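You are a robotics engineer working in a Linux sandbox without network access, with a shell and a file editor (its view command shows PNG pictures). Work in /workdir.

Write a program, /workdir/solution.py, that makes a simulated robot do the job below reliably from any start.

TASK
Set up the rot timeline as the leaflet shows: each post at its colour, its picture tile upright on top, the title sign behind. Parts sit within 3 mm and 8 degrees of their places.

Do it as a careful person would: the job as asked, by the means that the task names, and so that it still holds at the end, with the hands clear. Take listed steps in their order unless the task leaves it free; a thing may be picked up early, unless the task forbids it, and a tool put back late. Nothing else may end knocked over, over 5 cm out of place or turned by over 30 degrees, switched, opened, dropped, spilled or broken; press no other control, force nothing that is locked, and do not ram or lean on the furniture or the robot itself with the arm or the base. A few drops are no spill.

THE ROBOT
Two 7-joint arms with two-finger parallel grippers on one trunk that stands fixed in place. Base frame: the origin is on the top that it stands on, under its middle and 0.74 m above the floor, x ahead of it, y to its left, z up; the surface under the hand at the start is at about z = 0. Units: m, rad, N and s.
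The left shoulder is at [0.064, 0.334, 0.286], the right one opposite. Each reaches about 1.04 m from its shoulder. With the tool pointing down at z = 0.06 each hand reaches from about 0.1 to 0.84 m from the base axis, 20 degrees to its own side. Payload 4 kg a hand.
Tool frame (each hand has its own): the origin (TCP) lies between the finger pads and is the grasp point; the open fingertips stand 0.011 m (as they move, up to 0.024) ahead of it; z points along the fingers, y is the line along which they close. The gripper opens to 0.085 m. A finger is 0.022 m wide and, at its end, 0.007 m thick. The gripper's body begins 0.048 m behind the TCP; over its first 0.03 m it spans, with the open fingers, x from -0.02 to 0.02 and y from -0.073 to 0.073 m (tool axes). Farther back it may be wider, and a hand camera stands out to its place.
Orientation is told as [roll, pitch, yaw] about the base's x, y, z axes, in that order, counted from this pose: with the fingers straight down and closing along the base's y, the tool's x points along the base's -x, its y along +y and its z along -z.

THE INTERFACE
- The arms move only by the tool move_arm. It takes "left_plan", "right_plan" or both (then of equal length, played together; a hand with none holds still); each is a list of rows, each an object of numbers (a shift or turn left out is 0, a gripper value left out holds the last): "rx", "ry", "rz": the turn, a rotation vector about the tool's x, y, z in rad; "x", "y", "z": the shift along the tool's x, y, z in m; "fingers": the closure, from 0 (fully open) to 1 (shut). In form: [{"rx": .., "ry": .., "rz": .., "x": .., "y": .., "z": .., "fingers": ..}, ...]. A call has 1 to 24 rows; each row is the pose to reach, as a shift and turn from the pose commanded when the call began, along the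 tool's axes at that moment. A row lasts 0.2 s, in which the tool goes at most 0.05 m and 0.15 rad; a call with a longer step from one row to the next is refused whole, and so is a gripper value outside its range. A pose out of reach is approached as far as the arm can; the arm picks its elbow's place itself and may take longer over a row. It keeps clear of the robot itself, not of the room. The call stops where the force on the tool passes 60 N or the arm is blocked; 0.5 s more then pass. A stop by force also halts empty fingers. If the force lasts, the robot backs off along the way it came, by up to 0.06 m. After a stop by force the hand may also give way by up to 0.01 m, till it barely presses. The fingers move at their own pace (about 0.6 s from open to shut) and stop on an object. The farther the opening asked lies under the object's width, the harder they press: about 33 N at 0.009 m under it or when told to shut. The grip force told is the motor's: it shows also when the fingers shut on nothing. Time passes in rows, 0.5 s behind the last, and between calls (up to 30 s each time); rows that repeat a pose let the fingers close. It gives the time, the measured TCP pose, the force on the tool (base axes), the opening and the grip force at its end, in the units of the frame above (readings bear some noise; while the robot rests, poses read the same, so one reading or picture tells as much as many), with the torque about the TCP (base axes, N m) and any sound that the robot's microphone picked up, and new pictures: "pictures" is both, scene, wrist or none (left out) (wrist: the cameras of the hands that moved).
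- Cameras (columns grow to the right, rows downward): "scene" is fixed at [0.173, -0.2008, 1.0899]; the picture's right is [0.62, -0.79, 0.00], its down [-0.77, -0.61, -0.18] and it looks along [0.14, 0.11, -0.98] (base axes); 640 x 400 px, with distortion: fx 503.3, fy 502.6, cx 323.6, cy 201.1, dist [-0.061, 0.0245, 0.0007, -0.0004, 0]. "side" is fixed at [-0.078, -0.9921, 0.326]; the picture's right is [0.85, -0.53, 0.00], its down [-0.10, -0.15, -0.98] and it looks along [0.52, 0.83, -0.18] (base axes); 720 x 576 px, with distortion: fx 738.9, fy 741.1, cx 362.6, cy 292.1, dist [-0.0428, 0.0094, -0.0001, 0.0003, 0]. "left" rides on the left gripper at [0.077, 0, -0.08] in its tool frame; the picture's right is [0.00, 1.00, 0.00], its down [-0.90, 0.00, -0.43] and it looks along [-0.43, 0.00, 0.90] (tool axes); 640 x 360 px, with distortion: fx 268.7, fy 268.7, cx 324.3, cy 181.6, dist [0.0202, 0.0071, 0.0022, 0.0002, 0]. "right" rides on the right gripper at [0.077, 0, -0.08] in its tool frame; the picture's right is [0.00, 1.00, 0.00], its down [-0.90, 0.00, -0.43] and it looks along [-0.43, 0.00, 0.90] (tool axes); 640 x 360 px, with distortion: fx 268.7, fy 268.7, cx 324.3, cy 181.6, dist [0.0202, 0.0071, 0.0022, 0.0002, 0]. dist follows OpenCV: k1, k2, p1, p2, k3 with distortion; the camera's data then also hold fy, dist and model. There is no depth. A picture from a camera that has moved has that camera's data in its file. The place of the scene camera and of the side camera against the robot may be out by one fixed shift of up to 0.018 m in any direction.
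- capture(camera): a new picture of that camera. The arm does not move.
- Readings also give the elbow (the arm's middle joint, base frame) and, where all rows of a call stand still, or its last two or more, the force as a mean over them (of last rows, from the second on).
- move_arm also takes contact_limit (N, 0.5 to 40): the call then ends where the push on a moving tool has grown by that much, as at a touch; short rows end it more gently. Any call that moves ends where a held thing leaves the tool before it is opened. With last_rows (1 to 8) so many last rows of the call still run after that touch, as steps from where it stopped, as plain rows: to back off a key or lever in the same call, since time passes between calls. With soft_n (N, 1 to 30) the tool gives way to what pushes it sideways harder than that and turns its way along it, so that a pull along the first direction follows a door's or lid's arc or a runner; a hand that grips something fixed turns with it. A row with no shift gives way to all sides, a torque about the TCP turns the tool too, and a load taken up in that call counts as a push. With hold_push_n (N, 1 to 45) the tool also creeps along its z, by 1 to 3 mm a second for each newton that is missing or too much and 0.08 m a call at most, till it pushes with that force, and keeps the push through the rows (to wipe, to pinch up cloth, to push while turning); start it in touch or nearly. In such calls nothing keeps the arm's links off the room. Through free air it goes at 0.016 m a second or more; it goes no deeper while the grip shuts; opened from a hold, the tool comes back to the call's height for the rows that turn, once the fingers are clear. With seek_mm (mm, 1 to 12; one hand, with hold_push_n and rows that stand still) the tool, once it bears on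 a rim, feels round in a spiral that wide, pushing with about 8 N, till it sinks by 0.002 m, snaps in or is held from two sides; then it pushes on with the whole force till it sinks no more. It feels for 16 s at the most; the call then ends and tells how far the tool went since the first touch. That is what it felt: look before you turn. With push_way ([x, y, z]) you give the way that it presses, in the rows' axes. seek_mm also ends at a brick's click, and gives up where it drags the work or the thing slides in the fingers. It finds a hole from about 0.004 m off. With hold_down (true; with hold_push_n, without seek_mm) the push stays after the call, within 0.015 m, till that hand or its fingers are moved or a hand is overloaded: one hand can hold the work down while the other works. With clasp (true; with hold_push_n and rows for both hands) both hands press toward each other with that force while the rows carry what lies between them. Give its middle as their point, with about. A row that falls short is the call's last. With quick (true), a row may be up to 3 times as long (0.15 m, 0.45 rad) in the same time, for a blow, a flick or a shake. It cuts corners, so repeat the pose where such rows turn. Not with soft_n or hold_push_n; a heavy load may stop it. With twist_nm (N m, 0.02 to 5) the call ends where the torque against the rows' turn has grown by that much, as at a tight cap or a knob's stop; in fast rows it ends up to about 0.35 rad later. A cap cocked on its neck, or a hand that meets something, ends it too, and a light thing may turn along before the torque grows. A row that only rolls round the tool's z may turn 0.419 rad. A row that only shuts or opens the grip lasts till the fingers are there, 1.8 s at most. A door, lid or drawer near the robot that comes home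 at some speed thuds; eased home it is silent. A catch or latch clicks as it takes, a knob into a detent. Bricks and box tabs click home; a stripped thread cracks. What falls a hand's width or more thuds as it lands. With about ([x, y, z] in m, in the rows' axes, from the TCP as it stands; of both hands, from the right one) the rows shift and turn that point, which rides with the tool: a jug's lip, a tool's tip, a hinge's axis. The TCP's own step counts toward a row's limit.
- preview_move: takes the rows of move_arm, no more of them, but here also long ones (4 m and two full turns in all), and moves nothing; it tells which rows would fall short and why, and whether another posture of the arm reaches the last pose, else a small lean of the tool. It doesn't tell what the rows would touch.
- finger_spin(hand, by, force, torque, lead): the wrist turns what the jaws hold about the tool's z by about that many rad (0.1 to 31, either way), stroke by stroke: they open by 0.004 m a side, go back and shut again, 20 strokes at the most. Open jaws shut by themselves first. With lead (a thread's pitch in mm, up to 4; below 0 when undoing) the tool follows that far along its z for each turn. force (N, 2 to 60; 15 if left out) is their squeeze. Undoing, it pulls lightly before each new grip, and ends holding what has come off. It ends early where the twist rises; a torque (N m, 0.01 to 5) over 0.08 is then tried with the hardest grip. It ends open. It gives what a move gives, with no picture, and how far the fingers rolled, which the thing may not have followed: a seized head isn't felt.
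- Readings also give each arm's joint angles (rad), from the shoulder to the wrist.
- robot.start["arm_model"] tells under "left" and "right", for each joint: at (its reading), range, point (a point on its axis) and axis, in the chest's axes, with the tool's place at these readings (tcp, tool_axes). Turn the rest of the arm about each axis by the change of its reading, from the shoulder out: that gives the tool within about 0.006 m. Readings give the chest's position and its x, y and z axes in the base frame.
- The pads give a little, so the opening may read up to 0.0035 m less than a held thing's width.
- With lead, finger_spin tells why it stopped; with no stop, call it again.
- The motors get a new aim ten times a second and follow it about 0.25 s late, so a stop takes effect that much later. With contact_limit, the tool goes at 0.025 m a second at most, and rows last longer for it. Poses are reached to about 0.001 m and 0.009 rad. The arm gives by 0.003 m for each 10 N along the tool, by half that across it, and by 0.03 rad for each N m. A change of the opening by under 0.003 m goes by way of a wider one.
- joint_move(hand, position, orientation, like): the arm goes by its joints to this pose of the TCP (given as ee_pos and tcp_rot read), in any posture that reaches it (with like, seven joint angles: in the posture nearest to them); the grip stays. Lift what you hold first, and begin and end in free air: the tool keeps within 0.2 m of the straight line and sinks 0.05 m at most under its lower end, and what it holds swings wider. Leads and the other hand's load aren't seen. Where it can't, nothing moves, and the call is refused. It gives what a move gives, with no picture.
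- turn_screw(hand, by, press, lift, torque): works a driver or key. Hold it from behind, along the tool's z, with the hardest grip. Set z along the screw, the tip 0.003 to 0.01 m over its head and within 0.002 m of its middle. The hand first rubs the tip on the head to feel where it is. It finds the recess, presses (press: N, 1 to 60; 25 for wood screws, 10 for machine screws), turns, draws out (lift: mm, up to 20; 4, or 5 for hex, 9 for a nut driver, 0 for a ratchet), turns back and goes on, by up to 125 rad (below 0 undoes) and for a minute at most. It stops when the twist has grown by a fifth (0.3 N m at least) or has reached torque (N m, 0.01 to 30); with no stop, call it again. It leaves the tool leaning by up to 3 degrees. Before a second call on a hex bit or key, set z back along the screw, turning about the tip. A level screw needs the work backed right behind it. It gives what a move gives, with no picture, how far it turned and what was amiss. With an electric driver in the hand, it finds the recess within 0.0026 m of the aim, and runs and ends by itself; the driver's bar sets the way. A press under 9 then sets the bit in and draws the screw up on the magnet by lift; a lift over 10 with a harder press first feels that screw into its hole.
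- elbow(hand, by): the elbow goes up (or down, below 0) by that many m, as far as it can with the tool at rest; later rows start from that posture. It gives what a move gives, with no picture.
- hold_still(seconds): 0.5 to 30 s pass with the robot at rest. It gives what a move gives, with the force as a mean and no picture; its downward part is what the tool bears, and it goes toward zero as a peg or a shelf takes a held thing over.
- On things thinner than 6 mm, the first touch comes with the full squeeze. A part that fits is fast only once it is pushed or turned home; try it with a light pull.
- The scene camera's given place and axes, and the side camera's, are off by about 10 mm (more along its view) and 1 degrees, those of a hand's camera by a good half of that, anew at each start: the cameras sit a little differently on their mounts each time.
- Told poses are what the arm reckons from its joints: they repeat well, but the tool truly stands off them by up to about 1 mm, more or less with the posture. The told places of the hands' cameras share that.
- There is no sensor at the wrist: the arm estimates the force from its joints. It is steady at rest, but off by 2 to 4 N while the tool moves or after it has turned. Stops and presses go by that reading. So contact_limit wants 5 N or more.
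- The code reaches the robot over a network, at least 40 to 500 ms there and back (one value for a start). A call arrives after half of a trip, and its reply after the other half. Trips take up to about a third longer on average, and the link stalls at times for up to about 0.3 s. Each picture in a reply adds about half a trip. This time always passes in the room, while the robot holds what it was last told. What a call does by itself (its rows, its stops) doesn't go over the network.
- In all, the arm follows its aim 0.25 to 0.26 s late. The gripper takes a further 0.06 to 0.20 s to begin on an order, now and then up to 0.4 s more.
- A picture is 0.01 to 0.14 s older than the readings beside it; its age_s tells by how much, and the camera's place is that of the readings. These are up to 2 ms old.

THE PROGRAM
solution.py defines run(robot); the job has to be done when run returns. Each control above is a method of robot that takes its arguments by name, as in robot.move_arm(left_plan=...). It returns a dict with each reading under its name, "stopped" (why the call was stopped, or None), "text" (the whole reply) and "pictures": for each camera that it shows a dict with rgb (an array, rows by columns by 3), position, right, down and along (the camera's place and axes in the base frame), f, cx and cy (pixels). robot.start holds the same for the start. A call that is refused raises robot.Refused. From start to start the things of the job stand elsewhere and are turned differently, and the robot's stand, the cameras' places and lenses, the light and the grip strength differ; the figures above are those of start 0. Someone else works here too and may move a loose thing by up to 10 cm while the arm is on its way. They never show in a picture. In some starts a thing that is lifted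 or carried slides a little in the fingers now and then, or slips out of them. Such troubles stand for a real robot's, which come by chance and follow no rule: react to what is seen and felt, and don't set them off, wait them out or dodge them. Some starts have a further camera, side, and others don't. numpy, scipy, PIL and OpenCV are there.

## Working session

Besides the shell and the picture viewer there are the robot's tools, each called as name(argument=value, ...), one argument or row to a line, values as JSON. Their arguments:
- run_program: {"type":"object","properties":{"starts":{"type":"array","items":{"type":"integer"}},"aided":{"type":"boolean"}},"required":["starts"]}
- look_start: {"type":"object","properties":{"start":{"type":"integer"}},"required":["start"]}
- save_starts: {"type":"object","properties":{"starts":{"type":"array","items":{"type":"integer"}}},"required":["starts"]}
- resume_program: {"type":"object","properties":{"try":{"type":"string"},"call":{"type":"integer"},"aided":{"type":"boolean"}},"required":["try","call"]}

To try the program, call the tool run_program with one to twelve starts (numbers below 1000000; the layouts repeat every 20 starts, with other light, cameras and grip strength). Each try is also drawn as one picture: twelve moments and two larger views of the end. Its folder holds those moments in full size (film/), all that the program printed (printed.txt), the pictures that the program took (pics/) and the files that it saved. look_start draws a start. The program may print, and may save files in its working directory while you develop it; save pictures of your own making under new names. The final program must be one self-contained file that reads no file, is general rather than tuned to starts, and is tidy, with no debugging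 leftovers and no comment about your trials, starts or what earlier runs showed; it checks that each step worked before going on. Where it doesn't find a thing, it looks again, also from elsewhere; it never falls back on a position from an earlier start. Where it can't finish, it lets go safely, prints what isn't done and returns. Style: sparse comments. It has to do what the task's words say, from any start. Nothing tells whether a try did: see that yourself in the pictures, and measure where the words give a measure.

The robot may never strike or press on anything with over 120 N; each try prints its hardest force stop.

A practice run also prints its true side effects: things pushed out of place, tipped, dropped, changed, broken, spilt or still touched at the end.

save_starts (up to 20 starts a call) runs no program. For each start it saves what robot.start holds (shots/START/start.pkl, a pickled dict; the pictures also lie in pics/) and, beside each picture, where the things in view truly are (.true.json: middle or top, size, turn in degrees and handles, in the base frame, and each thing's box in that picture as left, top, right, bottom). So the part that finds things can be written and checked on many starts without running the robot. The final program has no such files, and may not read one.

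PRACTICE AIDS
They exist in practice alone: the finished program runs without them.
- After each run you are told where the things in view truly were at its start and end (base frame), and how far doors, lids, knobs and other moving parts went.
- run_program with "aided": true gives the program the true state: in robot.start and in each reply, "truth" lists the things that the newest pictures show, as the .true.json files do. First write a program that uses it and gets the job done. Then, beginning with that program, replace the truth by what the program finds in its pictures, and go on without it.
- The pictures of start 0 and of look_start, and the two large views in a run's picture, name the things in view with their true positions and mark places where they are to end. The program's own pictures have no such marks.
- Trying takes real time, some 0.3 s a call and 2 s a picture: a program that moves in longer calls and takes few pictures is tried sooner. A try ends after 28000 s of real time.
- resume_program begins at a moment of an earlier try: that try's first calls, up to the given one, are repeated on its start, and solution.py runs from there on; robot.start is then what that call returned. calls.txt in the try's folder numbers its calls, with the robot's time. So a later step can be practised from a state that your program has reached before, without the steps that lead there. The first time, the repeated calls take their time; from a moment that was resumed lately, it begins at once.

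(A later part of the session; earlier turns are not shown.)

run_program(
  starts=[2,3,4,5,9,11],
  aided=true,
)

```text
start 2: the program ran to its end; ended at 406 s after 321 calls; force stops 0; side effects: none; picture: runs/007_start2/film.png
truly, at the start (base frame, m): green post middle [0.335, 0.385, 0.035], turned -90.0 degrees; apple core tile middle [0.415, -0.205, 0.034], turned -90.0 degrees; yellow post middle [0.335, 0.325, 0.042], turned -90.0 degrees; carton tile middle [0.335, -0.145, 0.034], turned -90.0 degrees; orange post middle [0.335, 0.445, 0.049], turned -90.0 degrees; shirt tile middle [0.415, -0.265, 0.034], turned -90.0 degrees; red post middle [0.415, 0.325, 0.056], turned -90.0 degrees; tin can tile middle [0.335, -0.205, 0.034], turned -90.0 degrees; purple post middle [0.415, 0.445, 0.063], turned -90.0 degrees; bottle tile middle [0.415, -0.145, 0.034], turned -90.0 degrees; blue post middle [0.415, 0.385, 0.07], turned -90.0 degrees; cracked cup tile middle [0.335, -0.265, 0.034], turned -90.0 degrees; title sign middle [0.487, -0.205, 0.08], turned -90.0 degrees; timeline leaflet middle [0.625, 0.09, 0.133], turned -90.0 degrees; timeline board middle [0.36, 0.09, 0.014], turned -90.0 degrees; timeline base middle [0.29, 0.09, 0.019], turned -90.0 degrees
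truly, at the end (base frame, m): green post middle [0.291, 0.23, 0.04], turned -90.0 degrees; apple core tile middle [0.291, 0.231, 0.074], turned -90.0 degrees; yellow post middle [0.291, 0.174, 0.047], turned -90.0 degrees; carton tile middle [0.291, 0.175, 0.088], turned -90.0 degrees; orange post middle [0.291, 0.118, 0.054], turned -90.0 degrees; shirt tile middle [0.291, 0.119, 0.102], turned -90.0 degrees; red post middle [0.29, 0.062, 0.061], turned -90.0 degrees; tin can tile middle [0.29, 0.063, 0.116], turned -90.0 degrees; purple post middle [0.291, 0.006, 0.068], turned -90.0 degrees; bottle tile middle [0.291, 0.007, 0.13], turned -90.0 degrees; blue post middle [0.29, -0.05, 0.075], turned -90.0 degrees; cracked cup tile middle [0.29, -0.05, 0.144], turned -90.0 degrees; title sign middle [0.327, 0.195, 0.083], turned -90.0 degrees; timeline base middle [0.29, 0.09, 0.019], turned -90.0 degrees; timeline board middle [0.36, 0.09, 0.014], turned -90.0 degrees; orange t-shirt middle [0.304, 0.657, 0.03], its own corners (two of the hem, then the upper outer ends) [[0.336, 0.668, 0.009], [0.31, 0.675, 0.001], [0.246, 0.743, 0.001], [0.331, 0.557, 0.002]], the middle of its top edge [0.26, 0.64, 0.002], 22% lying open
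0.4 -0.3  0.4] [ 4. -2.  0.] f [ 2.  -4.  -3.2] w 0.0027 q [ 0.35  0.48  0.09  1.74 -0.05  0.92 -1.8 ]  388.1
right to [ 0.4868 -0.2044  0.19  ] err [ 0.  -0.1  0. ] [ 4. -3.  0.] f [ 2.7 -4.7 -4.8] w 0.0027 q [ 0.35  0.44  0.1   1.7  -0.05  1.01 -1.81]  388.9
right to [ 0.477  -0.2045  0.19  ] err [ 0.3 -0.1  0.1] [ 4. -3.  0.] f [ 4.  -3.5 -3.3] w 0.0027 q [ 0.36  0.42  0.1   1.73 -0.05  0.99 -1.81]  389.7
right to [0.477  0.1959 0.19  ] err [ 0.8  0.5 -0.3] [-0. -3. -1.] f [ 2.8 -4.3 -1.8] w 0.0027 q [ 0.92  1.01  0.08  0.59 -0.07  1.54 -2.44]  392.5
right to [0.3232 0.1959 0.19  ] err [ 0.1 -0.2  0.3] [ 2. -2. -1.] f [ 2.2 -4.  -2.3] w 0.0027 q [ 1.13  0.75  0.06  1.12 -0.04  1.27 -2.65]  394.0
right to [0.3232 0.1959 0.1699] err [0.8 0.9 0.5] [ 2. -3. -1.] f [ 1.9 -3.6 -1.4] w 0.0027 q [ 1.13  0.77  0.06  1.15 -0.04  1.22 -2.65]  395.0
right to [0.3232 0.1959 0.1659] err [-0.5 -0.8 -0.1] [ 2. -2. -1.] f [ 3.7 -3.2 -1.7] w 0.0027 q [ 1.13  0.77  0.06  1.17 -0.04  1.2  -2.65]  395.8
  >> title sign hover [1. 1. 1.] (-90.0, 0, [0.323, 0.195, 0.106]) 0.0027
right to [0.3232 0.1959 0.1599] err [-0.1  0.5  0.1] [ 2. -3. -1.] f [ 4.4 -3.8 -2.3] w 0.0027 q [ 1.13  0.78  0.06  1.17 -0.04  1.19 -2.65]  396.7
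right to [0.3232 0.1959 0.1539] err [0.2 0.3 2.8] [ 3. -2. -2.] f [-1.4 -1.9  4.7] w 0.0027 q [ 1.13  0.78  0.06  1.18 -0.04  1.18 -2.65]  398.3
right to [0.3232 0.1959 0.1619] err [ 0.5 -0.8 -2.9] [ 2. -3.  0.] f [-1.6  0.5 -1.3] w 0.0027 q [ 1.13  0.78  0.06  1.18 -0.04  1.18 -2.65]  399.2
right to [0.3241 0.1959 0.1599] err [-0.5  0.4 -0.3] [ 2. -3.  0.] f [-2.2  0.  -1.1] w 0.0027 q [ 1.13  0.78  0.06  1.17 -0.04  1.19 -2.65]  400.0
right to [0.3241 0.1959 0.1539] err [-0.2 -0.2 -0.5] [0. 0. 0.] f [-0.5  0.9  1.7] w 0.0027 q [ 1.13  0.78  0.06  1.18 -0.04  1.18 -2.64]  401.4
right to [0.3239 0.1957 0.1334] err [ 0.1  0.2 10.6] [ 2. -0. -2.] f [-0.8 -1.3  1.3] w 0.0027 q [ 1.13  0.79  0.06  1.19 -0.05  1.15 -2.64] stopped in row 11 (right hand): the force on the tool change 404.3
  >> depth 0.013900000000000023 try 1 0
right to [0.324  0.1959 0.144 ] err [ 0.3  0.  -0.1] [0. 0. 0.] f [-0.6 -1.   0.7] w 0.0199 q [ 1.13  0.79  0.06  1.19 -0.05  1.15 -2.64]  405.3
right to [0.3243 0.1959 0.1789] err [-0.9 -0.1  0. ] [-0.  0.  2.] f [ 0.6 -1.  -0.1] w 0.0199 q [ 1.13  0.76  0.06  1.14 -0.05  1.24 -2.64]  406.1
  >> end {'name': 'title sign', 'centre': [0.327, 0.195, 0.083], 'size': [0.12, 0.003, 0.135], 'yaw': -90.0, 'tilt': 4, 'foot_top_z': [0.016, 0.151]}

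start 3: the program ran to its end; ended at 392 s after 317 calls; force stops 0; side effects: none; picture: runs/007_start3/film.png
truly, at the start (base frame, m): green post middle [0.335, 0.385, 0.035], turned -90.0 degrees; apple core tile middle [0.415, -0.205, 0.034], turned -90.0 degrees; yellow post middle [0.335, 0.325, 0.042], turned -90.0 degrees; carton tile middle [0.335, -0.145, 0.034], turned -90.0 degrees; orange post middle [0.335, 0.445, 0.049], turned -90.0 degrees; shirt tile middle [0.415, -0.265, 0.034], turned -90.0 degrees; red post middle [0.415, 0.325, 0.056], turned -90.0 degrees; tin can tile middle [0.335, -0.205, 0.034], turned -90.0 degrees; purple post middle [0.415, 0.445, 0.063], turned -90.0 degrees; bottle tile middle [0.415, -0.145, 0.034], turned -90.0 degrees; blue post middle [0.415, 0.385, 0.07], turned -90.0 degrees; cracked cup tile middle [0.335, -0.265, 0.034], turned -90.0 degrees; title sign middle [0.487, -0.205, 0.08], turned -90.0 degrees; timeline leaflet middle [0.628, 0.074, 0.133], turned -90.0 degrees; timeline board middle [0.36, 0.09, 0.014], turned -90.0 degrees; timeline base middle [0.29, 0.09, 0.019], turned -90.0 degrees
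truly, at the end (base frame, m): green post middle [0.29, 0.23, 0.04], turned -90.0 degrees; apple core tile middle [0.29, 0.23, 0.074], turned -90.0 degrees; yellow post middle [0.29, 0.174, 0.047], turned -90.0 degrees; carton tile middle [0.29, 0.174, 0.088], turned -90.0 degrees; orange post middle [0.29, 0.118, 0.054], turned -90.0 degrees; shirt tile middle [0.291, 0.118, 0.102], turned -90.0 degrees; red post middle [0.29, 0.062, 0.061], turned -90.0 degrees; tin can tile middle [0.288, 0.063, 0.116], turned -90.0 degrees; purple post middle [0.29, 0.006, 0.068], turned -90.0 degrees; bottle tile middle [0.29, 0.007, 0.13], turned -90.0 degrees; blue post middle [0.29, -0.05, 0.075], turned -90.0 degrees; cracked cup tile middle [0.288, -0.05, 0.144], turned -90.0 degrees; title sign middle [0.327, 0.195, 0.083], turned -90.0 degrees; timeline base middle [0.29, 0.09, 0.019], turned -90.0 degrees; timeline board middle [0.36, 0.09, 0.014], turned -90.0 degrees; orange t-shirt middle [0.304, 0.657, 0.03], its own corners (two of the hem, then the upper outer ends) [[0.336, 0.668, 0.009], [0.31, 0.675, 0.001], [0.245, 0.743, 0.001], [0.331, 0.557, 0.002]], the middle of its top edge [0.26, 0.64, 0.002], 22% lying open
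1 -0.01  0.98 -1.84]  374.3
right to [ 0.487 -0.205  0.141] err [ 0.3 -0.2 -0.5] [3. 0. 2.] f [ 0.9 -0.1  0.7] w 0.0201 q [ 0.28  0.51 -0.    1.77 -0.    0.87 -1.85]  375.6
right to [ 0.4873 -0.2052  0.1405] err [0.1 0.1 0.3] [ 3. -2.  2.] f [0.9 0.  0.5] w 0.0028 q [ 0.28  0.51 -0.    1.76 -0.    0.87 -1.85]  376.6
  >> title sign gripped [0. 0. 1.] (-90.0, 0, [0.487, -0.205, 0.08]) 0.0028
right to [ 0.4874 -0.2051  0.1608] err [-0.6 -0.1  0.3] [ 3. -2.  2.] f [ 1.  -0.5 -4.2] w 0.0028 q [ 0.28  0.48  0.    1.74 -0.    0.92 -1.85]  377.6
right to [ 0.4868 -0.2052  0.19  ] err [ 0.4 -0.1 -0.1] [-2. -3.  2.] f [ 1.   0.2 -2.5] w 0.0028 q [ 0.29  0.44  0.    1.7   0.    1.   -1.85]  378.4
right to [ 0.477  -0.2053  0.19  ] err [-0.1  0.2  0. ] [-2. -5.  2.] f [ 2.7 -0.5 -0.7] w 0.0028 q [ 0.3   0.42  0.    1.73  0.    0.99 -1.86]  379.2
right to [0.477  0.1949 0.19  ] err [-0.3  0.2 -0.4] [-2. -2.  2.] f [ 0.4 -0.1 -2.5] w 0.0028 q [ 0.9   1.01  0.01  0.6  -0.    1.54 -2.47]  382.2
right to [0.3234 0.1949 0.19  ] err [-0.4 -0.7 -0.1] [-4. -5.  2.] f [ 0.8 -0.7 -1. ] w 0.0028 q [ 1.1   0.75 -0.02  1.13  0.02  1.27 -2.69]  383.6
right to [0.3234 0.1949 0.1708] err [-0.2  0.3 -0.4] [-2. -3.  2.] f [-0.6 -0.5 -1.3] w 0.0028 q [ 1.1   0.77 -0.02  1.15  0.02  1.22 -2.68]  384.3
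right to [0.3234 0.1949 0.1668] err [-0.3 -0.1 -0.2] [-4. -2.  2.] f [ 0.8 -0.2  0.2] w 0.0028 q [ 1.1   0.77 -0.02  1.16  0.02  1.21 -2.68]  385.1
  >> title sign hover [ 1.  0. -0.] (-90.0, 0, [0.324, 0.195, 0.105]) 0.0028
right to [0.3234 0.1949 0.1608] err [ 0.9 -0.1 -0.2] [-4. -2.  2.] f [ 0.  -0.2 -0.6] w 0.0028 q [ 1.1   0.78 -0.01  1.17  0.01  1.2  -2.68]  386.0
right to [0.3234 0.1949 0.1548] err [-0.3  0.2 -0.1] [-4. -2.  2.] f [ 1.1 -0.1 -0.2] w 0.0028 q [ 1.1   0.78 -0.01  1.18  0.01  1.18 -2.68]  387.4
right to [0.3231 0.1951 0.1347] err [ 0.1  0.4 10.5] [-2. -2.  2.] f [-1.3 -1.7 -0.5] w 0.0028 q [ 1.1   0.79 -0.01  1.19  0.01  1.16 -2.68] stopped in row 12 (right hand): the force on the tool change 390.3
  >> depth 0.013600000000000029 try 0 0
right to [0.3232 0.1955 0.1452] err [ 0.1  0.  -0.1] [0. 0. 0.] f [-1.6 -1.6 -1.3] w 0.0201 q [ 1.1   0.79 -0.01  1.19  0.01  1.16 -2.68]  391.3
right to [0.3233 0.1955 0.1801] err [-0.2 -0.5 -0.4] [0. 0. 0.] f [ 1.1 -0.6 -0.2] w 0.0201 q [ 1.1   0.76 -0.01  1.14  0.01  1.24 -2.68]  392.1
  >> end {'name': 'title sign', 'centre': [0.327, 0.195, 0.083], 'size': [0.12, 0.003, 0.135], 'yaw': -90.0, 'tilt': 4, 'foot_top_z': [0.016, 0.151]}

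start 4: the program ran to its end; ended at 467 s after 331 calls; force stops 0; side effects: none; picture: runs/007_start4/film.png
truly, at the start (base frame, m): green post middle [0.335, 0.285, 0.035], turned -90.0 degrees; apple core tile middle [0.415, -0.305, 0.034], turned -90.0 degrees; yellow post middle [0.335, 0.225, 0.042], turned -90.0 degrees; carton tile middle [0.335, -0.245, 0.034], turned -90.0 degrees; orange post middle [0.335, 0.345, 0.049], turned -90.0 degrees; shirt tile middle [0.415, -0.365, 0.034], turned -90.0 degrees; red post middle [0.415, 0.225, 0.056], turned -90.0 degrees; tin can tile middle [0.335, -0.305, 0.034], turned -90.0 degrees; purple post middle [0.415, 0.345, 0.063], turned -90.0 degrees; bottle tile middle [0.415, -0.245, 0.034], turned -90.0 degrees; blue post middle [0.415, 0.285, 0.07], turned -90.0 degrees; cracked cup tile middle [0.335, -0.365, 0.034], turned -90.0 degrees; title sign middle [0.487, -0.305, 0.08], turned -90.0 degrees; timeline board middle [0.36, -0.01, 0.014], turned -90.0 degrees; timeline leaflet middle [0.629, -0.051, 0.133], turned -90.0 degrees; timeline base middle [0.29, -0.01, 0.019], turned -90.0 degrees
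truly, at the end (base frame, m): green post middle [0.29, 0.13, 0.04], turned -90.0 degrees; apple core tile middle [0.29, 0.13, 0.074], turned -90.0 degrees; yellow post middle [0.29, 0.074, 0.047], turned -90.0 degrees; carton tile middle [0.29, 0.075, 0.088], turned -90.0 degrees; orange post middle [0.315, 0.32, 0.03], turned -90.0 degrees; shirt tile middle [0.29, 0.018, 0.05], turned -90.0 degrees; red post middle [0.29, -0.038, 0.061], turned -90.0 degrees; tin can tile middle [0.291, -0.038, 0.116], turned -90.0 degrees; purple post middle [0.29, -0.094, 0.068], turned -90.0 degrees; bottle tile middle [0.29, -0.093, 0.13], turned -90.0 degrees; blue post middle [0.29, -0.15, 0.075], turned -90.0 degrees; cracked cup tile middle [0.29, -0.15, 0.144], turned -90.0 degrees; title sign middle [0.327, 0.095, 0.083], turned -90.0 degrees; timeline base middle [0.29, -0.01, 0.019], turned -90.0 degrees; timeline board middle [0.36, -0.01, 0.014], turned -90.0 degrees; orange t-shirt middle [0.304, 0.557, 0.03], its own corners (two of the hem, then the upper outer ends) [[0.336, 0.568, 0.009], [0.31, 0.575, 0.001], [0.246, 0.643, 0.001], [0.331, 0.457, 0.002]], the middle of its top edge [0.26, 0.54, 0.002], 22% lying open
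.24  0.42  0.26  1.77 -0.13  0.97 -1.5 ]  444.6
right to [ 0.487 -0.305  0.141] err [0.3 0.  0.8] [3. 0. 2.] f [ 1.3  2.8 -3.1] w 0.0197 q [ 0.23  0.48  0.24  1.83 -0.15  0.85 -1.48]  446.3
right to [ 0.4873 -0.305   0.1418] err [-0.1  0.   0. ] [3. 0. 2.] f [ 1.   3.4 -2.6] w 0.0029 q [ 0.23  0.48  0.24  1.83 -0.15  0.85 -1.48]  447.6
  >> title sign gripped [0. 0. 1.] (-90.0, 0, [0.487, -0.305, 0.08]) 0.0029
right to [ 0.4872 -0.305   0.1618] err [ 0.3 -0.3 -0.4] [ 3. -2.  2.] f [ 2.   2.8 -3.8] w 0.0029 q [ 0.23  0.45  0.25  1.8  -0.14  0.91 -1.49]  449.1
right to [ 0.4875 -0.3053  0.19  ] err [-0.1  0.2  0.2] [ 4. -2.  4.] f [ 2.4  2.9 -1.8] w 0.0029 q [ 0.24  0.41  0.26  1.76 -0.13  0.99 -1.5 ]  450.1
right to [ 0.477  -0.3051  0.19  ] err [-0.2  0.3 -0.5] [ 4. -2.  4.] f [ 2.5  3.  -3.7] w 0.0029 q [ 0.25  0.38  0.26  1.79 -0.12  0.98 -1.5 ]  451.1
right to [0.477 0.095 0.19 ] err [-0.3  0.1  0.1] [ 0. -2.  2.] f [ 1.4  2.  -3.4] w 0.0029 q [ 0.89  0.77  0.2   1.09 -0.14  1.29 -2.27]  453.8
right to [0.3232 0.095  0.19  ] err [-0.7 -1.2  0.6] [ 3. -4.  1.] f [ 0.7  3.  -4.2] w 0.0029 q [ 1.13  0.55  0.18  1.51 -0.1   1.09 -2.5 ]  455.4
right to [0.3232 0.095  0.1718] err [ 0.3  1.1 -0.1] [2. 0. 2.] f [ 2.6  2.2 -2.2] w 0.0029 q [ 1.12  0.57  0.18  1.53 -0.11  1.04 -2.49]  456.3
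right to [0.3232 0.095  0.1678] err [ 0.8  0.  -0. ] [ 4. -2.  2.] f [ 1.1  2.5 -3.9] w 0.0029 q [ 1.12  0.58  0.18  1.54 -0.11  1.03 -2.48]  457.3
  >> title sign hover [0. 0. 1.] (-90.0, 0, [0.324, 0.095, 0.106]) 0.0029
right to [0.3232 0.095  0.1618] err [-1.  -1.1  0.3] [2. 0. 2.] f [ 1.9  2.  -2.7] w 0.0029 q [ 1.12  0.58  0.18  1.55 -0.11  1.02 -2.49]  458.5
right to [0.3232 0.095  0.1558] err [ 0.8  0.6 -0. ] [2. 1. 2.] f [ 0.7  0.1 -1. ] w 0.0029 q [ 1.12  0.59  0.17  1.55 -0.12  1.01 -2.48]  460.3
right to [0.324  0.0956 0.1358] err [-0.5 -0.3  9.9] [4. 0. 2.] f [-1.7 -2.3  0.9] w 0.0029 q [ 1.12  0.61  0.17  1.57 -0.12  0.98 -2.48] stopped in row 11 (right hand): the force on the tool change 463.2
  >> depth 0.01410000000000003 try 0 0
right to [0.3235 0.0953 0.1457] err [ 0.   0.  -0.1] [0. 0. 0.] f [-0.4 -1.   0.1] w 0.02 q [ 1.12  0.61  0.17  1.57 -0.12  0.98 -2.48]  464.6
right to [0.3235 0.0953 0.1806] err [ 0.   0.7 -1.1] [-2. -0.  0.] f [-0.7 -0.2  1.3] w 0.02 q [ 1.13  0.56  0.18  1.52 -0.11  1.07 -2.49]  466.3
  >> end {'name': 'title sign', 'centre': [0.327, 0.095, 0.083], 'size': [0.12, 0.003, 0.135], 'yaw': -90.0, 'tilt': 4, 'foot_top_z': [0.016, 0.151]}

start 5: the program ran to its end; ended at 405 s after 317 calls; force stops 0; side effects: none; picture: runs/007_start5/film.png
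truly, at the start (base frame, m): green post middle [0.285, 0.235, 0.035], turned -90.0 degrees; apple core tile middle [0.365, -0.355, 0.034], turned -90.0 degrees; yellow post middle [0.285, 0.175, 0.042], turned -90.0 degrees; carton tile middle [0.285, -0.295, 0.034], turned -90.0 degrees; orange post middle [0.285, 0.295, 0.049], turned -90.0 degrees; shirt tile middle [0.365, -0.415, 0.034], turned -90.0 degrees; red post middle [0.365, 0.175, 0.056], turned -90.0 degrees; tin can tile middle [0.285, -0.355, 0.034], turned -90.0 degrees; purple post middle [0.365, 0.295, 0.063], turned -90.0 degrees; bottle tile middle [0.365, -0.295, 0.034], turned -90.0 degrees; blue post middle [0.365, 0.235, 0.07], turned -90.0 degrees; cracked cup tile middle [0.285, -0.415, 0.034], turned -90.0 degrees; title sign middle [0.437, -0.355, 0.08], turned -90.0 degrees; timeline board middle [0.31, -0.06, 0.014], turned -90.0 degrees; timeline base middle [0.24, -0.06, 0.019], turned -90.0 degrees; timeline leaflet middle [0.582, -0.122, 0.133], turned -88.0 degrees
truly, at the end (base frame, m): green post middle [0.24, 0.08, 0.04], turned -90.0 degrees; apple core tile middle [0.241, 0.081, 0.074], turned -90.0 degrees; yellow post middle [0.24, 0.024, 0.047], turned -90.0 degrees; carton tile middle [0.24, 0.024, 0.088], turned -90.0 degrees; orange post middle [0.24, -0.032, 0.054], turned -90.0 degrees; shirt tile middle [0.346, -0.416, 0.024], turned -90.0 degrees; red post middle [0.24, -0.088, 0.061], turned -90.0 degrees; tin can tile middle [0.24, -0.088, 0.116], turned -90.0 degrees; purple post middle [0.24, -0.144, 0.068], turned -90.0 degrees; bottle tile middle [0.24, -0.144, 0.13], turned -90.0 degrees; blue post middle [0.24, -0.2, 0.075], turned -90.0 degrees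; cracked cup tile middle [0.24, -0.2, 0.144], turned -90.0 degrees; title sign middle [0.277, 0.045, 0.083], turned -90.0 degrees; timeline base middle [0.24, -0.06, 0.019], turned -90.0 degrees; timeline board middle [0.31, -0.06, 0.014], turned -90.0 degrees; orange t-shirt middle [0.254, 0.507, 0.03], its own corners (two of the hem, then the upper outer ends) [[0.286, 0.518, 0.009], [0.26, 0.525, 0.001], [0.196, 0.593, 0.001], [0.281, 0.407, 0.002]], the middle of its top edge [0.21, 0.49, 0.002], 22% lying open
. 3.] f [0.  1.6 0.3] w 0.0029 q [-0.09  0.35 -0.03  1.95  0.01  0.84 -1.5 ]  384.5
right to [ 0.4362 -0.3549  0.19  ] err [ 0.2  0.7 -0.5] [4. 7. 3.] f [-1.4  0.1  0.4] w 0.0029 q [-0.09  0.31 -0.02  1.9   0.    0.94 -1.5 ]  385.3
right to [ 0.427  -0.3542  0.19  ] err [-0.2 -0.5 -0.2] [5. 5. 2.] f [0.1 1.5 0.1] w 0.0029 q [-0.09  0.29 -0.02  1.93  0.    0.93 -1.5 ]  386.2
right to [0.427  0.0454 0.19  ] err [ 0.4 -0.6  2. ] [5. 7. 2.] f [-0.6  1.9  2. ] w 0.0029 q [ 0.69  0.61 -0.17  1.39  0.1   1.15 -2.44]  389.8
right to [0.2724 0.0454 0.19  ] err [0.1 0.3 1.1] [5. 7. 3.] f [0.6 1.8 1.7] w 0.0029 q [ 0.92  0.42 -0.18  1.73  0.08  1.   -2.7 ]  391.9
right to [0.2724 0.0454 0.1713] err [-0.5  0.3  0.3] [5. 7. 1.] f [0.1 1.9 3.6] w 0.0029 q [ 0.92  0.45 -0.18  1.76  0.08  0.94 -2.7 ]  392.8
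right to [0.2724 0.0454 0.1673] err [ 0.7 -0.2 -0.2] [5. 7. 1.] f [-1.1  1.8  2. ] w 0.0029 q [ 0.9   0.46 -0.21  1.77  0.1   0.93 -2.72]  393.6
  >> title sign hover [-1.  0. -0.] (-90.0, 0, [0.273, 0.045, 0.105]) 0.0029
right to [0.2724 0.0454 0.1613] err [-0.7 -0.1 -0.2] [3. 7. 3.] f [-0.3  3.4  2.6] w 0.0029 q [ 0.9   0.46 -0.2   1.78  0.1   0.91 -2.72]  394.6
right to [0.2724 0.0454 0.1553] err [-0.4 -0.1  3.9] [5. 7. 3.] f [-0.8 -2.7  0.7] w 0.0029 q [ 0.9   0.47 -0.2   1.78  0.1   0.9  -2.72] stopped in row 4 (right hand): the force on the tool changed 396.1
right to [0.2724 0.0454 0.1633] err [ 0.3  0.3 -0. ] [-0.  0. -1.] f [-0.9 -1.9 -0.8] w 0.0029 q [ 0.9   0.46 -0.2   1.77  0.1   0.92 -2.72]  397.3
right to [0.2733 0.0454 0.1613] err [-0.6  0.3 -0.2] [ 0. -5.  3.] f [-1.6 -2.4  0.3] w 0.0029 q [ 0.92  0.46 -0.2   1.78  0.12  0.91 -2.73]  398.1
right to [0.2733 0.0454 0.1553] err [-0.3 -0.1  0.4] [ 2. -3.  2.] f [-0.8  0.9 -0.6] w 0.0029 q [ 0.92  0.47 -0.19  1.79  0.12  0.89 -2.73]  399.5
right to [0.273  0.0453 0.1357] err [ 0.3 -0.3  9.5] [ 3. -3.  2.] f [-0.5  0.7  1.2] w 0.0029 q [ 0.92  0.48 -0.19  1.8   0.12  0.86 -2.73] stopped in row 11 (right hand): the force on the tool change 402.4
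  >> depth 0.01410000000000003 try 1 0
right to [0.2733 0.045  0.1452] err [0. 0. 0.] [-1. -0.  0.] f [ 1.7 -0.2 -0.3] w 0.0199 q [ 0.92  0.48 -0.19  1.8   0.12  0.86 -2.73]  403.4
right to [0.2733 0.045  0.1802] err [0.1 0.3 0.4] [0. 0. 0.] f [-0.5  1.   0.2] w 0.0199 q [ 0.92  0.43 -0.19  1.75  0.1   0.96 -2.72]  404.4
  >> end {'name': 'title sign', 'centre': [0.277, 0.045, 0.083], 'size': [0.12, 0.003, 0.135], 'yaw': -90.0, 'tilt': 4, 'foot_top_z': [0.016, 0.151]}

start 9: the program ran to its end; ended at 400 s after 319 calls; force stops 0; side effects: none; picture: runs/007_start9/film.png
truly, at the start (base frame, m): green post middle [0.285, 0.285, 0.035], turned -90.0 degrees; apple core tile middle [0.365, -0.305, 0.034], turned -90.0 degrees; yellow post middle [0.285, 0.225, 0.042], turned -90.0 degrees; carton tile middle [0.285, -0.245, 0.034], turned -90.0 degrees; orange post middle [0.285, 0.345, 0.049], turned -90.0 degrees; shirt tile middle [0.365, -0.365, 0.034], turned -90.0 degrees; red post middle [0.365, 0.225, 0.056], turned -90.0 degrees; tin can tile middle [0.285, -0.305, 0.034], turned -90.0 degrees; purple post middle [0.365, 0.345, 0.063], turned -90.0 degrees; bottle tile middle [0.365, -0.245, 0.034], turned -90.0 degrees; blue post middle [0.365, 0.285, 0.07], turned -90.0 degrees; cracked cup tile middle [0.285, -0.365, 0.034], turned -90.0 degrees; title sign middle [0.437, -0.305, 0.08], turned -90.0 degrees; timeline leaflet middle [0.58, -0.019, 0.133], turned -89.0 degrees; timeline board middle [0.31, -0.01, 0.014], turned -90.0 degrees; timeline base middle [0.24, -0.01, 0.019], turned -90.0 degrees
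truly, at the end (base frame, m): green post middle [0.241, 0.13, 0.04], turned -90.0 degrees; apple core tile middle [0.24, 0.131, 0.074], turned -90.0 degrees; yellow post middle [0.363, 0.07, 0.015], turned -90.0 degrees; carton tile middle [0.342, -0.246, 0.024], turned -90.0 degrees; orange post middle [0.24, 0.018, 0.054], turned -90.0 degrees; shirt tile middle [0.24, 0.018, 0.102], turned -90.0 degrees; red post middle [0.24, -0.038, 0.061], turned -90.0 degrees; tin can tile middle [0.24, -0.038, 0.116], turned -90.0 degrees; purple post middle [0.24, -0.094, 0.068], turned -90.0 degrees; bottle tile middle [0.24, -0.093, 0.13], turned -90.0 degrees; blue post middle [0.24, -0.15, 0.075], turned -90.0 degrees; cracked cup tile middle [0.24, -0.15, 0.144], turned -90.0 degrees; title sign middle [0.273, 0.096, 0.084], turned -90.0 degrees; timeline base middle [0.24, -0.01, 0.019], turned -90.0 degrees; timeline board middle [0.31, -0.01, 0.014], turned -90.0 degrees; orange t-shirt middle [0.254, 0.557, 0.03], its own corners (two of the hem, then the upper outer ends) [[0.286, 0.568, 0.009], [0.26, 0.575, 0.001], [0.196, 0.643, 0.001], [0.281, 0.457, 0.002]], the middle of its top edge [0.21, 0.54, 0.002], 22% lying open
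6 q [ 0.06  0.32 -0.01  1.92  0.    0.91 -1.63]  380.8
right to [ 0.437 -0.305  0.141] err [-0.5  0.1 -0.8] [2. 3. 3.] f [-3.6 -0.8  1.8] w 0.0196 q [ 0.06  0.39 -0.    1.98  0.    0.77 -1.63]  382.1
right to [ 0.4365 -0.3049  0.1402] err [0.  0.  0.1] [2. 0. 3.] f [-2.4 -2.   1.9] w 0.0028 q [ 0.06  0.39 -0.    1.98  0.    0.77 -1.63]  383.2
  >> title sign gripped [0. 0. 1.] (-90.0, 0, [0.437, -0.305, 0.08]) 0.0028
right to [ 0.4365 -0.3049  0.1603] err [-0.1 -0.2  0.2] [2. 3. 3.] f [-4.  -0.8  1.7] w 0.0028 q [ 0.06  0.35 -0.    1.96 -0.    0.84 -1.63]  384.3
right to [ 0.4364 -0.3051  0.19  ] err [-0.3  0.3  0.7] [2. 2. 5.] f [-4.3 -0.1  1. ] w 0.0028 q [ 0.06  0.3   0.    1.91 -0.    0.94 -1.63]  385.1
right to [ 0.427  -0.3048  0.19  ] err [ 0.5 -0.5 -0.3] [2. 2. 3.] f [-3.3  0.1  1.4] w 0.0028 q [ 0.06  0.29  0.    1.93 -0.    0.92 -1.63]  385.9
right to [0.427  0.0951 0.19  ] err [-1.6  0.7 -0.7] [-0.  3.  3.] f [-4.3 -1.6  1.8] w 0.0028 q [ 0.82  0.69 -0.08  1.24  0.05  1.21 -2.46]  388.8
right to [0.2725 0.0951 0.19  ] err [-0.3 -1.1  0.7] [2. 0. 3.] f [-3.3 -0.7  2.8] w 0.0028 q [ 1.03  0.5  -0.11  1.59  0.06  1.05 -2.72]  390.2
right to [0.2725 0.0951 0.1703] err [ 0.  -0.3  0.4] [2. 3. 3.] f [-3.9 -1.5  2.3] w 0.0028 q [ 1.03  0.53 -0.11  1.61  0.06  1.   -2.72]  391.0
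right to [0.2725 0.0951 0.1663] err [ 0.   0.9 -0.5] [2. 3. 3.] f [-3.6 -2.1  1.1] w 0.0028 q [ 1.03  0.54 -0.1   1.62  0.06  0.99 -2.72]  391.9
  >> title sign hover [-1.  0.  0.] (-90.0, 0, [0.272, 0.096, 0.105]) 0.0028
right to [0.2725 0.0951 0.1603] err [ 0.2 -0.8  0.4] [2. 3. 3.] f [-5.1 -0.9  0.8] w 0.0028 q [ 1.03  0.54 -0.1   1.63  0.06  0.97 -2.72]  392.8
right to [0.2725 0.0951 0.1543] err [ 0.2  0.2 -0.3] [2. 2. 3.] f [ 1.9 -0.2  1. ] w 0.0028 q [ 1.04  0.55 -0.1   1.64  0.06  0.96 -2.73]  394.4
right to [0.2727 0.0953 0.134 ] err [ 0.5  0.  10.3] [2. 2. 3.] f [-0.1  0.6  0.1] w 0.0028 q [ 1.04  0.56 -0.1   1.65  0.06  0.93 -2.73] stopped in row 11 (right hand): the force on the tool change 397.3
  >> depth 0.014000000000000012 try 0 0
right to [0.2732 0.0953 0.1443] err [-0.3  0.  -0.2] [0. 0. 0.] f [-0.2  0.8 -0.7] w 0.0199 q [ 1.04  0.56 -0.1   1.65  0.06  0.93 -2.73]  398.5
right to [0.2729 0.0953 0.1791] err [-0.7  0.   0.4] [0. 0. 0.] f [ 0.   0.1 -0.4] w 0.0199 q [ 1.04  0.52 -0.1   1.6   0.05  1.02 -2.72]  399.4
  >> end {'name': 'title sign', 'centre': [0.273, 0.096, 0.084], 'size': [0.12, 0.003, 0.135], 'yaw': -90.0, 'tilt': 0, 'foot_top_z': [0.016, 0.151]}

start 11: the program ran to its end; ended at 472 s after 347 calls; force stops 0; side effects: none; picture: runs/007_start11/film.png
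truly, at the start (base frame, m): green post middle [0.285, 0.185, 0.035], turned -90.0 degrees; apple core tile middle [0.365, -0.405, 0.034], turned -90.0 degrees; yellow post middle [0.285, 0.125, 0.042], turned -90.0 degrees; carton tile middle [0.285, -0.345, 0.034], turned -90.0 degrees; orange post middle [0.285, 0.245, 0.049], turned -90.0 degrees; shirt tile middle [0.365, -0.465, 0.034], turned -90.0 degrees; red post middle [0.365, 0.125, 0.056], turned -90.0 degrees; tin can tile middle [0.285, -0.405, 0.034], turned -90.0 degrees; purple post middle [0.365, 0.245, 0.063], turned -90.0 degrees; bottle tile middle [0.365, -0.345, 0.034], turned -90.0 degrees; blue post middle [0.365, 0.185, 0.07], turned -90.0 degrees; cracked cup tile middle [0.285, -0.465, 0.034], turned -90.0 degrees; title sign middle [0.437, -0.405, 0.08], turned -90.0 degrees; timeline leaflet middle [0.575, -0.1, 0.133], turned -89.0 degrees; red napkin middle [0.284, -0.65, 0.012], its own corners [[0.315, -0.677, 0.001], [0.271, -0.724, 0.021], [0.232, -0.686, 0.012], [0.359, -0.57, 0.001]], 33% lying open; timeline board middle [0.31, -0.11, 0.014], turned -90.0 degrees
truly, at the end (base frame, m): green post middle [0.24, 0.03, 0.04], turned -93.0 degrees; apple core tile middle [0.239, 0.031, 0.074], turned -93.0 degrees; yellow post middle [0.24, -0.026, 0.047], turned -90.0 degrees; carton tile middle [0.304, -0.028, 0.01], turned -88.0 degrees; orange post middle [0.239, -0.082, 0.054], turned -90.0 degrees; shirt tile middle [0.24, -0.081, 0.102], turned -90.0 degrees; red post middle [0.239, -0.138, 0.061], turned -90.0 degrees; tin can tile middle [0.238, -0.137, 0.116], turned -90.0 degrees; purple post middle [0.239, -0.194, 0.068], turned -90.0 degrees; bottle tile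 middle [0.239, -0.193, 0.13], turned -90.0 degrees; blue post middle [0.238, -0.25, 0.075], turned -90.0 degrees; cracked cup tile middle [0.239, -0.249, 0.144], turned -91.0 degrees; title sign middle [0.407, -0.03, 0.01], turned -89.0 degrees; orange t-shirt middle [0.254, 0.457, 0.03], its own corners (two of the hem, then the upper outer ends) [[0.286, 0.468, 0.009], [0.26, 0.475, 0.001], [0.196, 0.543, 0.001], [0.281, 0.357, 0.002]], the middle of its top edge [0.21, 0.44, 0.002], 22% lying open; timeline board middle [0.309, -0.11, 0.014], turned -90.0 degrees; timeline leaflet middle [0.575, -0.1, 0.133], turned -89.0 degrees
, 'centre': [0.239, -0.249, 0.144], 'size': [0.04, 0.003, 0.04], 'yaw': -91.0, 'tilt': 0, 'foot_top_z': [0.124, 0.164]}
right to [ 0.2399 -0.2489  0.1995] err [ 0.1 -0.1  0. ] [0. 0. 0.] f [0.3 1.2 0.2] w 0.05 q [ 2.17 -0.7   1.05  2.38  0.64  1.23  1.66]  447.2
right to [ 0.437 -0.405  0.19 ] err [-0.2  0.2 -0.4] [2. 3. 2.] f [-1.1  0.3  0.2] w 0.02 q [ 2.46 -0.35  2.59  1.9   0.22  0.95 -1.55]  455.4
right to [ 0.437 -0.405  0.187] err [-0.1 -0.1  0.3] [-0.  2.  3.] f [-1.8  1.  -0.5] w 0.02 q [ 2.46 -0.36  2.59  1.91  0.23  0.94 -1.55]  456.3
right to [ 0.437 -0.405  0.182] err [ 0.6 -0.1  0.2] [-0.  2.  5.] f [-1.4  2.3  0.5] w 0.02 q [ 2.47 -0.37  2.59  1.91  0.24  0.93 -1.56]  457.2
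right to [ 0.437 -0.405  0.141] err [-0.2  0.4 -0.6] [2. 2. 5.] f [-2.1  1.1 -0.4] w 0.02 q [ 2.45 -0.45  2.55  1.98  0.34  0.81 -1.66]  458.8
right to [ 0.4368 -0.4046  0.1404] err [-0.3 -0.2  0.9] [-0.  4.  3.] f [-2.4  0.7 -0.7] w 0.0028 q [ 2.45 -0.45  2.55  1.98  0.34  0.81 -1.66]  459.9
  >> title sign gripped [-1. -0.  1.] (-90.0, 0, [0.436, -0.405, 0.08]) 0.0028
right to [ 0.4365 -0.4048  0.1613] err [0.9 0.3 0.2] [2. 2. 3.] f [-1.9  1.  -1.4] w 0.0028 q [ 2.42 -0.42  2.52  1.95  0.31  0.87 -1.63]  461.2
right to [ 0.4374 -0.4045  0.19  ] err [-0.7 -0.8 -1.1] [2. 2. 3.] f [-2.1  2.2  0. ] w 0.0028 q [ 2.38 -0.37  2.48  1.91  0.28  0.96 -1.6 ]  462.1
right to [ 0.427  -0.4053  0.19  ] err [-0.2  0.8  1.1] [0. 0. 5.] f [-2.2  2.5  0.4] w 0.0028 q [ 2.36 -0.35  2.47  1.94  0.26  0.95 -1.59]  463.1
right to [ 0.427  -0.0048  0.19  ] err [  0.1 -27.7  -1.4] [-0.  2.  2.] f [-1.8  0.5 -0.9] w 0.0028 q [ 3.06 -0.98  1.66  1.63  0.98  1.47 -3.06]  466.3
right to [ 0.2725 -0.0048  0.19  ] err [135.1 -27.8  -0.2] [9. 2. 2.] f [ 0.1  1.1 -0.9] w 0.0028 q [ 3.06 -0.91  1.71  1.68  0.92  1.39 -3.06]  467.2
right to [ 0.2725 -0.0048  0.1713] err [123.9 -26.3  16.8] [10.  2.  2.] f [-1.8  1.7  0.8] w 0.0028 q [ 3.06 -0.87  1.74  1.71  0.88  1.34 -3.06]  468.1
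right to [ 0.2725 -0.0048  0.1673] err [114.2 -26.7  19.7] [19.  2.  2.] f [-0.9  2.1  1.1] w 0.0028 q [ 3.06 -0.84  1.76  1.74  0.86  1.3  -3.06]  469.0
  >> title sign hover [-0.  1. -0.] (-90.0, 1, [0.387, -0.031, 0.125]) 0.0028
right to [ 0.3867 -0.0315  0.207 ] err [ 0.1 -0.7 -0.2] [19.  3.  2.] f [-1.7  2.5  0.3] w 0.0028 q [ 3.06 -0.78  1.78  1.71  0.78  1.3  -3.  ]  470.3
right to [ 0.3868 -0.0322  0.2068] err [0.1 0.1 0.1] [19.  2.  2.] f [-1.7  2.2  0.5] w 0.02 q [ 3.06 -0.78  1.78  1.71  0.78  1.3  -3.  ]  471.6
```

```bash
cd /workdir; for R in $(ls -d runs/*|tail -6); do echo $R; grep '!!!\|FAILED\|lost' $R/printed.txt | cut -c1-190; grep '>>.*hover' $R/printed.txt | awk '{printf "%s |", $0}' | sed 's/  >> //g; s/ hover//g; s/, \[[^]]*\])//g'; echo;  grep '>> depth' $R/printed.txt | awk '{printf "%.1f(%s,%s) ", $3*1000,$5,$6}'; echo; done
```

```text
runs/007_start11
!!! stopped in row 1 (left hand): the arm was blocked (hand on the other arm); the commanded pose is now the measured one []
  >> FAILED blue post
green post [0. 0. 0.] (-90.0, 0 0.014 |yellow post [-0. -0.  0.] (-90.0, 0 0.014 |orange post [0. 0. 1.] (-90.0, 0 0.014 |red post [ 0. -0.  0.] (-90.0, 0 0.014 |purple post [0. 0. 1.] (-90.0, 1 0.014 |blue post [ -3. -10.   1.] (-84.0, 10 0.014 |apple core tile [-0.  1. -1.] (-93.0, 5 0.0028 |carton tile [1. 1. 0.] (-99.0, 1 0.04 |shirt tile [0. 1. 0.] (-99.0, 2 0.0028 |tin can tile [-1.  0. -0.] (-90.0, 0 0.0028 |bottle tile [-0.  1.  1.] (-90.0, 0 0.0028 |cracked cup tile [-2.  1.  0.] (-91.0, 0 0.04 |title sign [-0.  1. -0.] (-90.0, 1 0.0028 |
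14.3(0,0) 13.8(1,0) 13.9(0,0) 13.9(0,0) 14.1(0,0) 14.1(-1,-1) 10.1(0,0) 10.6(-1,0) 10.2(0,0) 10.3(0,0) 10.2(0,0) 
runs/007_start2
green post [ 0. -0. -0.] (-90.0, 0 0.0141 |yellow post [-0. -1.  1.] (-90.0, 0 0.0141 |orange post [ 0. -1. -0.] (-90.0, 1 0.0141 |red post [-0.  1. -0.] (-90.0, 0 0.0141 |purple post [ 0. -0. -0.] (-90.0, 0 0.0141 |blue post [-0. -0. -0.] (-90.0, 0 0.0141 |apple core tile [-1.  0.  1.] (-90.0, 0 0.0027 |carton tile [ 0.  1. -0.] (-90.0, 0 0.0399 |shirt tile [0. 0. 0.] (-90.0, 0 0.0027 |tin can tile [-0. -0.  1.] (-90.0, 0 0.0027 |bottle tile [ 1. -0.  0.] (-90.0, 0 0.0027 |cracked cup tile [-1.  0.  0.] (-90.0, 0 0.0399 |title sign [1. 1. 1.] (-90.0, 0 0.0027 |
14.0(0,0) 14.2(0,0) 13.9(0,0) 13.9(0,0) 14.0(0,0) 14.3(0,0) 10.6(0,0) 10.3(0,0) 10.6(0,0) 10.3(0,0) 10.5(0,0) 10.1(0,0) 13.9(1,0) 
runs/007_start3
green post [ 0.  0. -0.] (-90.0, 0 0.0139 |yellow post [-0. -0.  0.] (-90.0, 1 0.0139 |orange post [-0.  0. -1.] (-90.0, 1 0.0139 |red post [0. 0. 0.] (-90.0, 0 0.0139 |purple post [-1. -0.  0.] (-90.0, 0 0.0139 |blue post [-0.  0.  0.] (-90.0, 0 0.0139 |apple core tile [-0.  0.  1.] (-90.0, 0 0.0028 |carton tile [ 1. -0. -1.] (-90.0, 0 0.04 |shirt tile [0. 1. 0.] (-90.0, 0 0.0028 |tin can tile [ 1.  0. -0.] (-90.0, 0 0.0028 |bottle tile [ 0. -0.  0.] (-90.0, 0 0.0028 |cracked cup tile [ 0. -0. -0.] (-90.0, 0 0.04 |title sign [ 1.  0. -0.] (-90.0, 0 0.0028 |
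13.8(0,0) 14.1(0,0) 14.1(0,0) 14.1(0,0) 14.2(0,0) 14.0(0,0) 10.0(0,0) 9.9(0,0) 10.0(0,0) 10.0(0,0) 10.2(0,0) 10.5(0,0) 13.6(0,0) 
runs/007_start4
!!! stopped in row 7 (left hand): the held thing left the tool; the commanded pose is now the measured one []
  >> lost {'name': 'orange post', 'centre': [0.376, 0.315, 0.06], 'size': [0.048, 0.014, 0.076], 'yaw': -89.0, 'tilt': 0, 'foot_top_z': [0.022, 0.098]}
green post [-0. -0.  0.] (-90.0, 0 0.0139 |yellow post [ 1. -0. -0.] (-90.0, 0 0.0139 |orange post [ 85. 297. -16.] (-89.0, 0 0.0 |red post [ 1. -1.  0.] (-90.0, 0 0.0139 |purple post [ 0. -1.  0.] (-90.0, 0 0.0139 |blue post [ 1. -1.  0.] (-90.0, 0 0.0139 |apple core tile [-1. -0.  0.] (-90.0, 0 0.0029 |carton tile [-1.  1.  0.] (-90.0, 1 0.04 |shirt tile [0. 1. 0.] (-90.0, 0 0.0029 |tin can tile [0. 0. 0.] (-90.0, 0 0.0029 |bottle tile [ 0.  0. -1.] (-90.0, 0 0.0029 |cracked cup tile [-0. -0. -0.] (-90.0, 0 0.04 |title sign [0. 0. 1.] (-90.0, 0 0.0029 |
14.3(0,0) 13.9(-1,0) 14.0(0,0) 14.0(0,1) 14.0(0,0) 10.0(0,0) 10.3(0,0) 19.0(0,0) 9.8(0,0) 10.0(0,0) 10.2(0,0) 14.1(0,0) 
runs/007_start5
!!! stopped in row 1 (right hand): the held thing left the tool; the commanded pose is now the measured one []
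  >> lost {'name': 'shirt tile', 'centre': [0.346, -0.416, 0.024], 'size': [0.04, 0.003, 0.04], 'yaw': -90.0, 'tilt': 90, 'foot_top_z': [0.022, 0.025]}
green post [-0.  0.  0.] (-90.0, 0 0.0139 |yellow post [ 0. -0.  0.] (-90.0, 0 0.0139 |orange post [-1. -0. -0.] (-90.0, 0 0.0139 |red post [ 0. -0.  0.] (-90.0, 0 0.0139 |purple post [-0.  0. -0.] (-90.0, 0 0.0139 |blue post [ 1. -1.  1.] (-90.0, 0 0.0139 |apple core tile [-0.  0. -1.] (-90.0, 0 0.0029 |carton tile [1. 0. 0.] (-90.0, 0 0.04 |shirt tile [ 107. -384.  -96.] (-90.0, 90 0.0 |tin can tile [-1. -1.  0.] (-90.0, 0 0.0029 |bottle tile [-1.  1.  0.] (-90.0, 0 0.0029 |cracked cup tile [ 0. -1.  1.] (-90.0, 0 0.04 |title sign [-1.  0. -0.] (-90.0, 0 0.0029 |
14.1(0,0) 14.3(0,0) 14.1(0,0) 14.1(0,0) 14.2(0,0) 14.4(0,0) 9.5(0,0) 10.4(0,0) 10.2(0,0) 10.0(0,0) 10.2(0,0) 14.1(1,0) 
runs/007_start9
!!! stopped in row 4 (left hand): the held thing left the tool; the commanded pose is now the measured one []
!!! stopped in row 1 (left hand): the held thing left the tool; the commanded pose is now the measured one []
  >> lost {'name': 'yellow post', 'centre': [0.363, 0.07, 0.015], 'size': [0.048, 0.014, 0.062], 'yaw': -90.0, 'tilt': 90, 'foot_top_z': [0.008, 0.022]}
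!!! stopped in row 4 (right hand): the held thing left the tool; the commanded pose is now the measured one []
  >> lost {'name': 'carton tile', 'centre': [0.344, -0.246, 0.024], 'size': [0.04, 0.003, 0.04], 'yaw': -90.0, 'tilt': 90, 'foot_top_z': [0.022, 0.025]}
green post [-0.  1.  1.] (-90.0, 0 0.014 |yellow post [123.  -4. -54.] (-90.0, 90 0.0 |orange post [1. 1. 0.] (-90.0, 1 0.014 |red post [-0. -0.  0.] (-90.0, 0 0.014 |purple post [ 0. -1.  0.] (-90.0, 0 0.014 |blue post [-0. -0. -1.] (-90.0, 0 0.014 |apple core tile [-0.  0. -0.] (-90.0, 0 0.0028 |carton tile [ 104. -320.  -82.] (-90.0, 90 0.0 |shirt tile [-0. -0.  0.] (-90.0, 0 0.0028 |tin can tile [0. 0. 0.] (-90.0, 0 0.0028 |bottle tile [-0. -0. -0.] (-90.0, 0 0.0028 |cracked cup tile [ 0. -0.  0.] (-90.0, 1 0.04 |title sign [-1.  0.  0.] (-90.0, 0 0.0028 |
14.1(0,0) 14.3(0,0) 14.1(0,0) 14.1(0,1) 13.7(0,0) 10.5(0,0) 10.6(0,0) 9.9(0,0) 10.2(0,0) 10.5(0,0) 14.0(0,0) 
```

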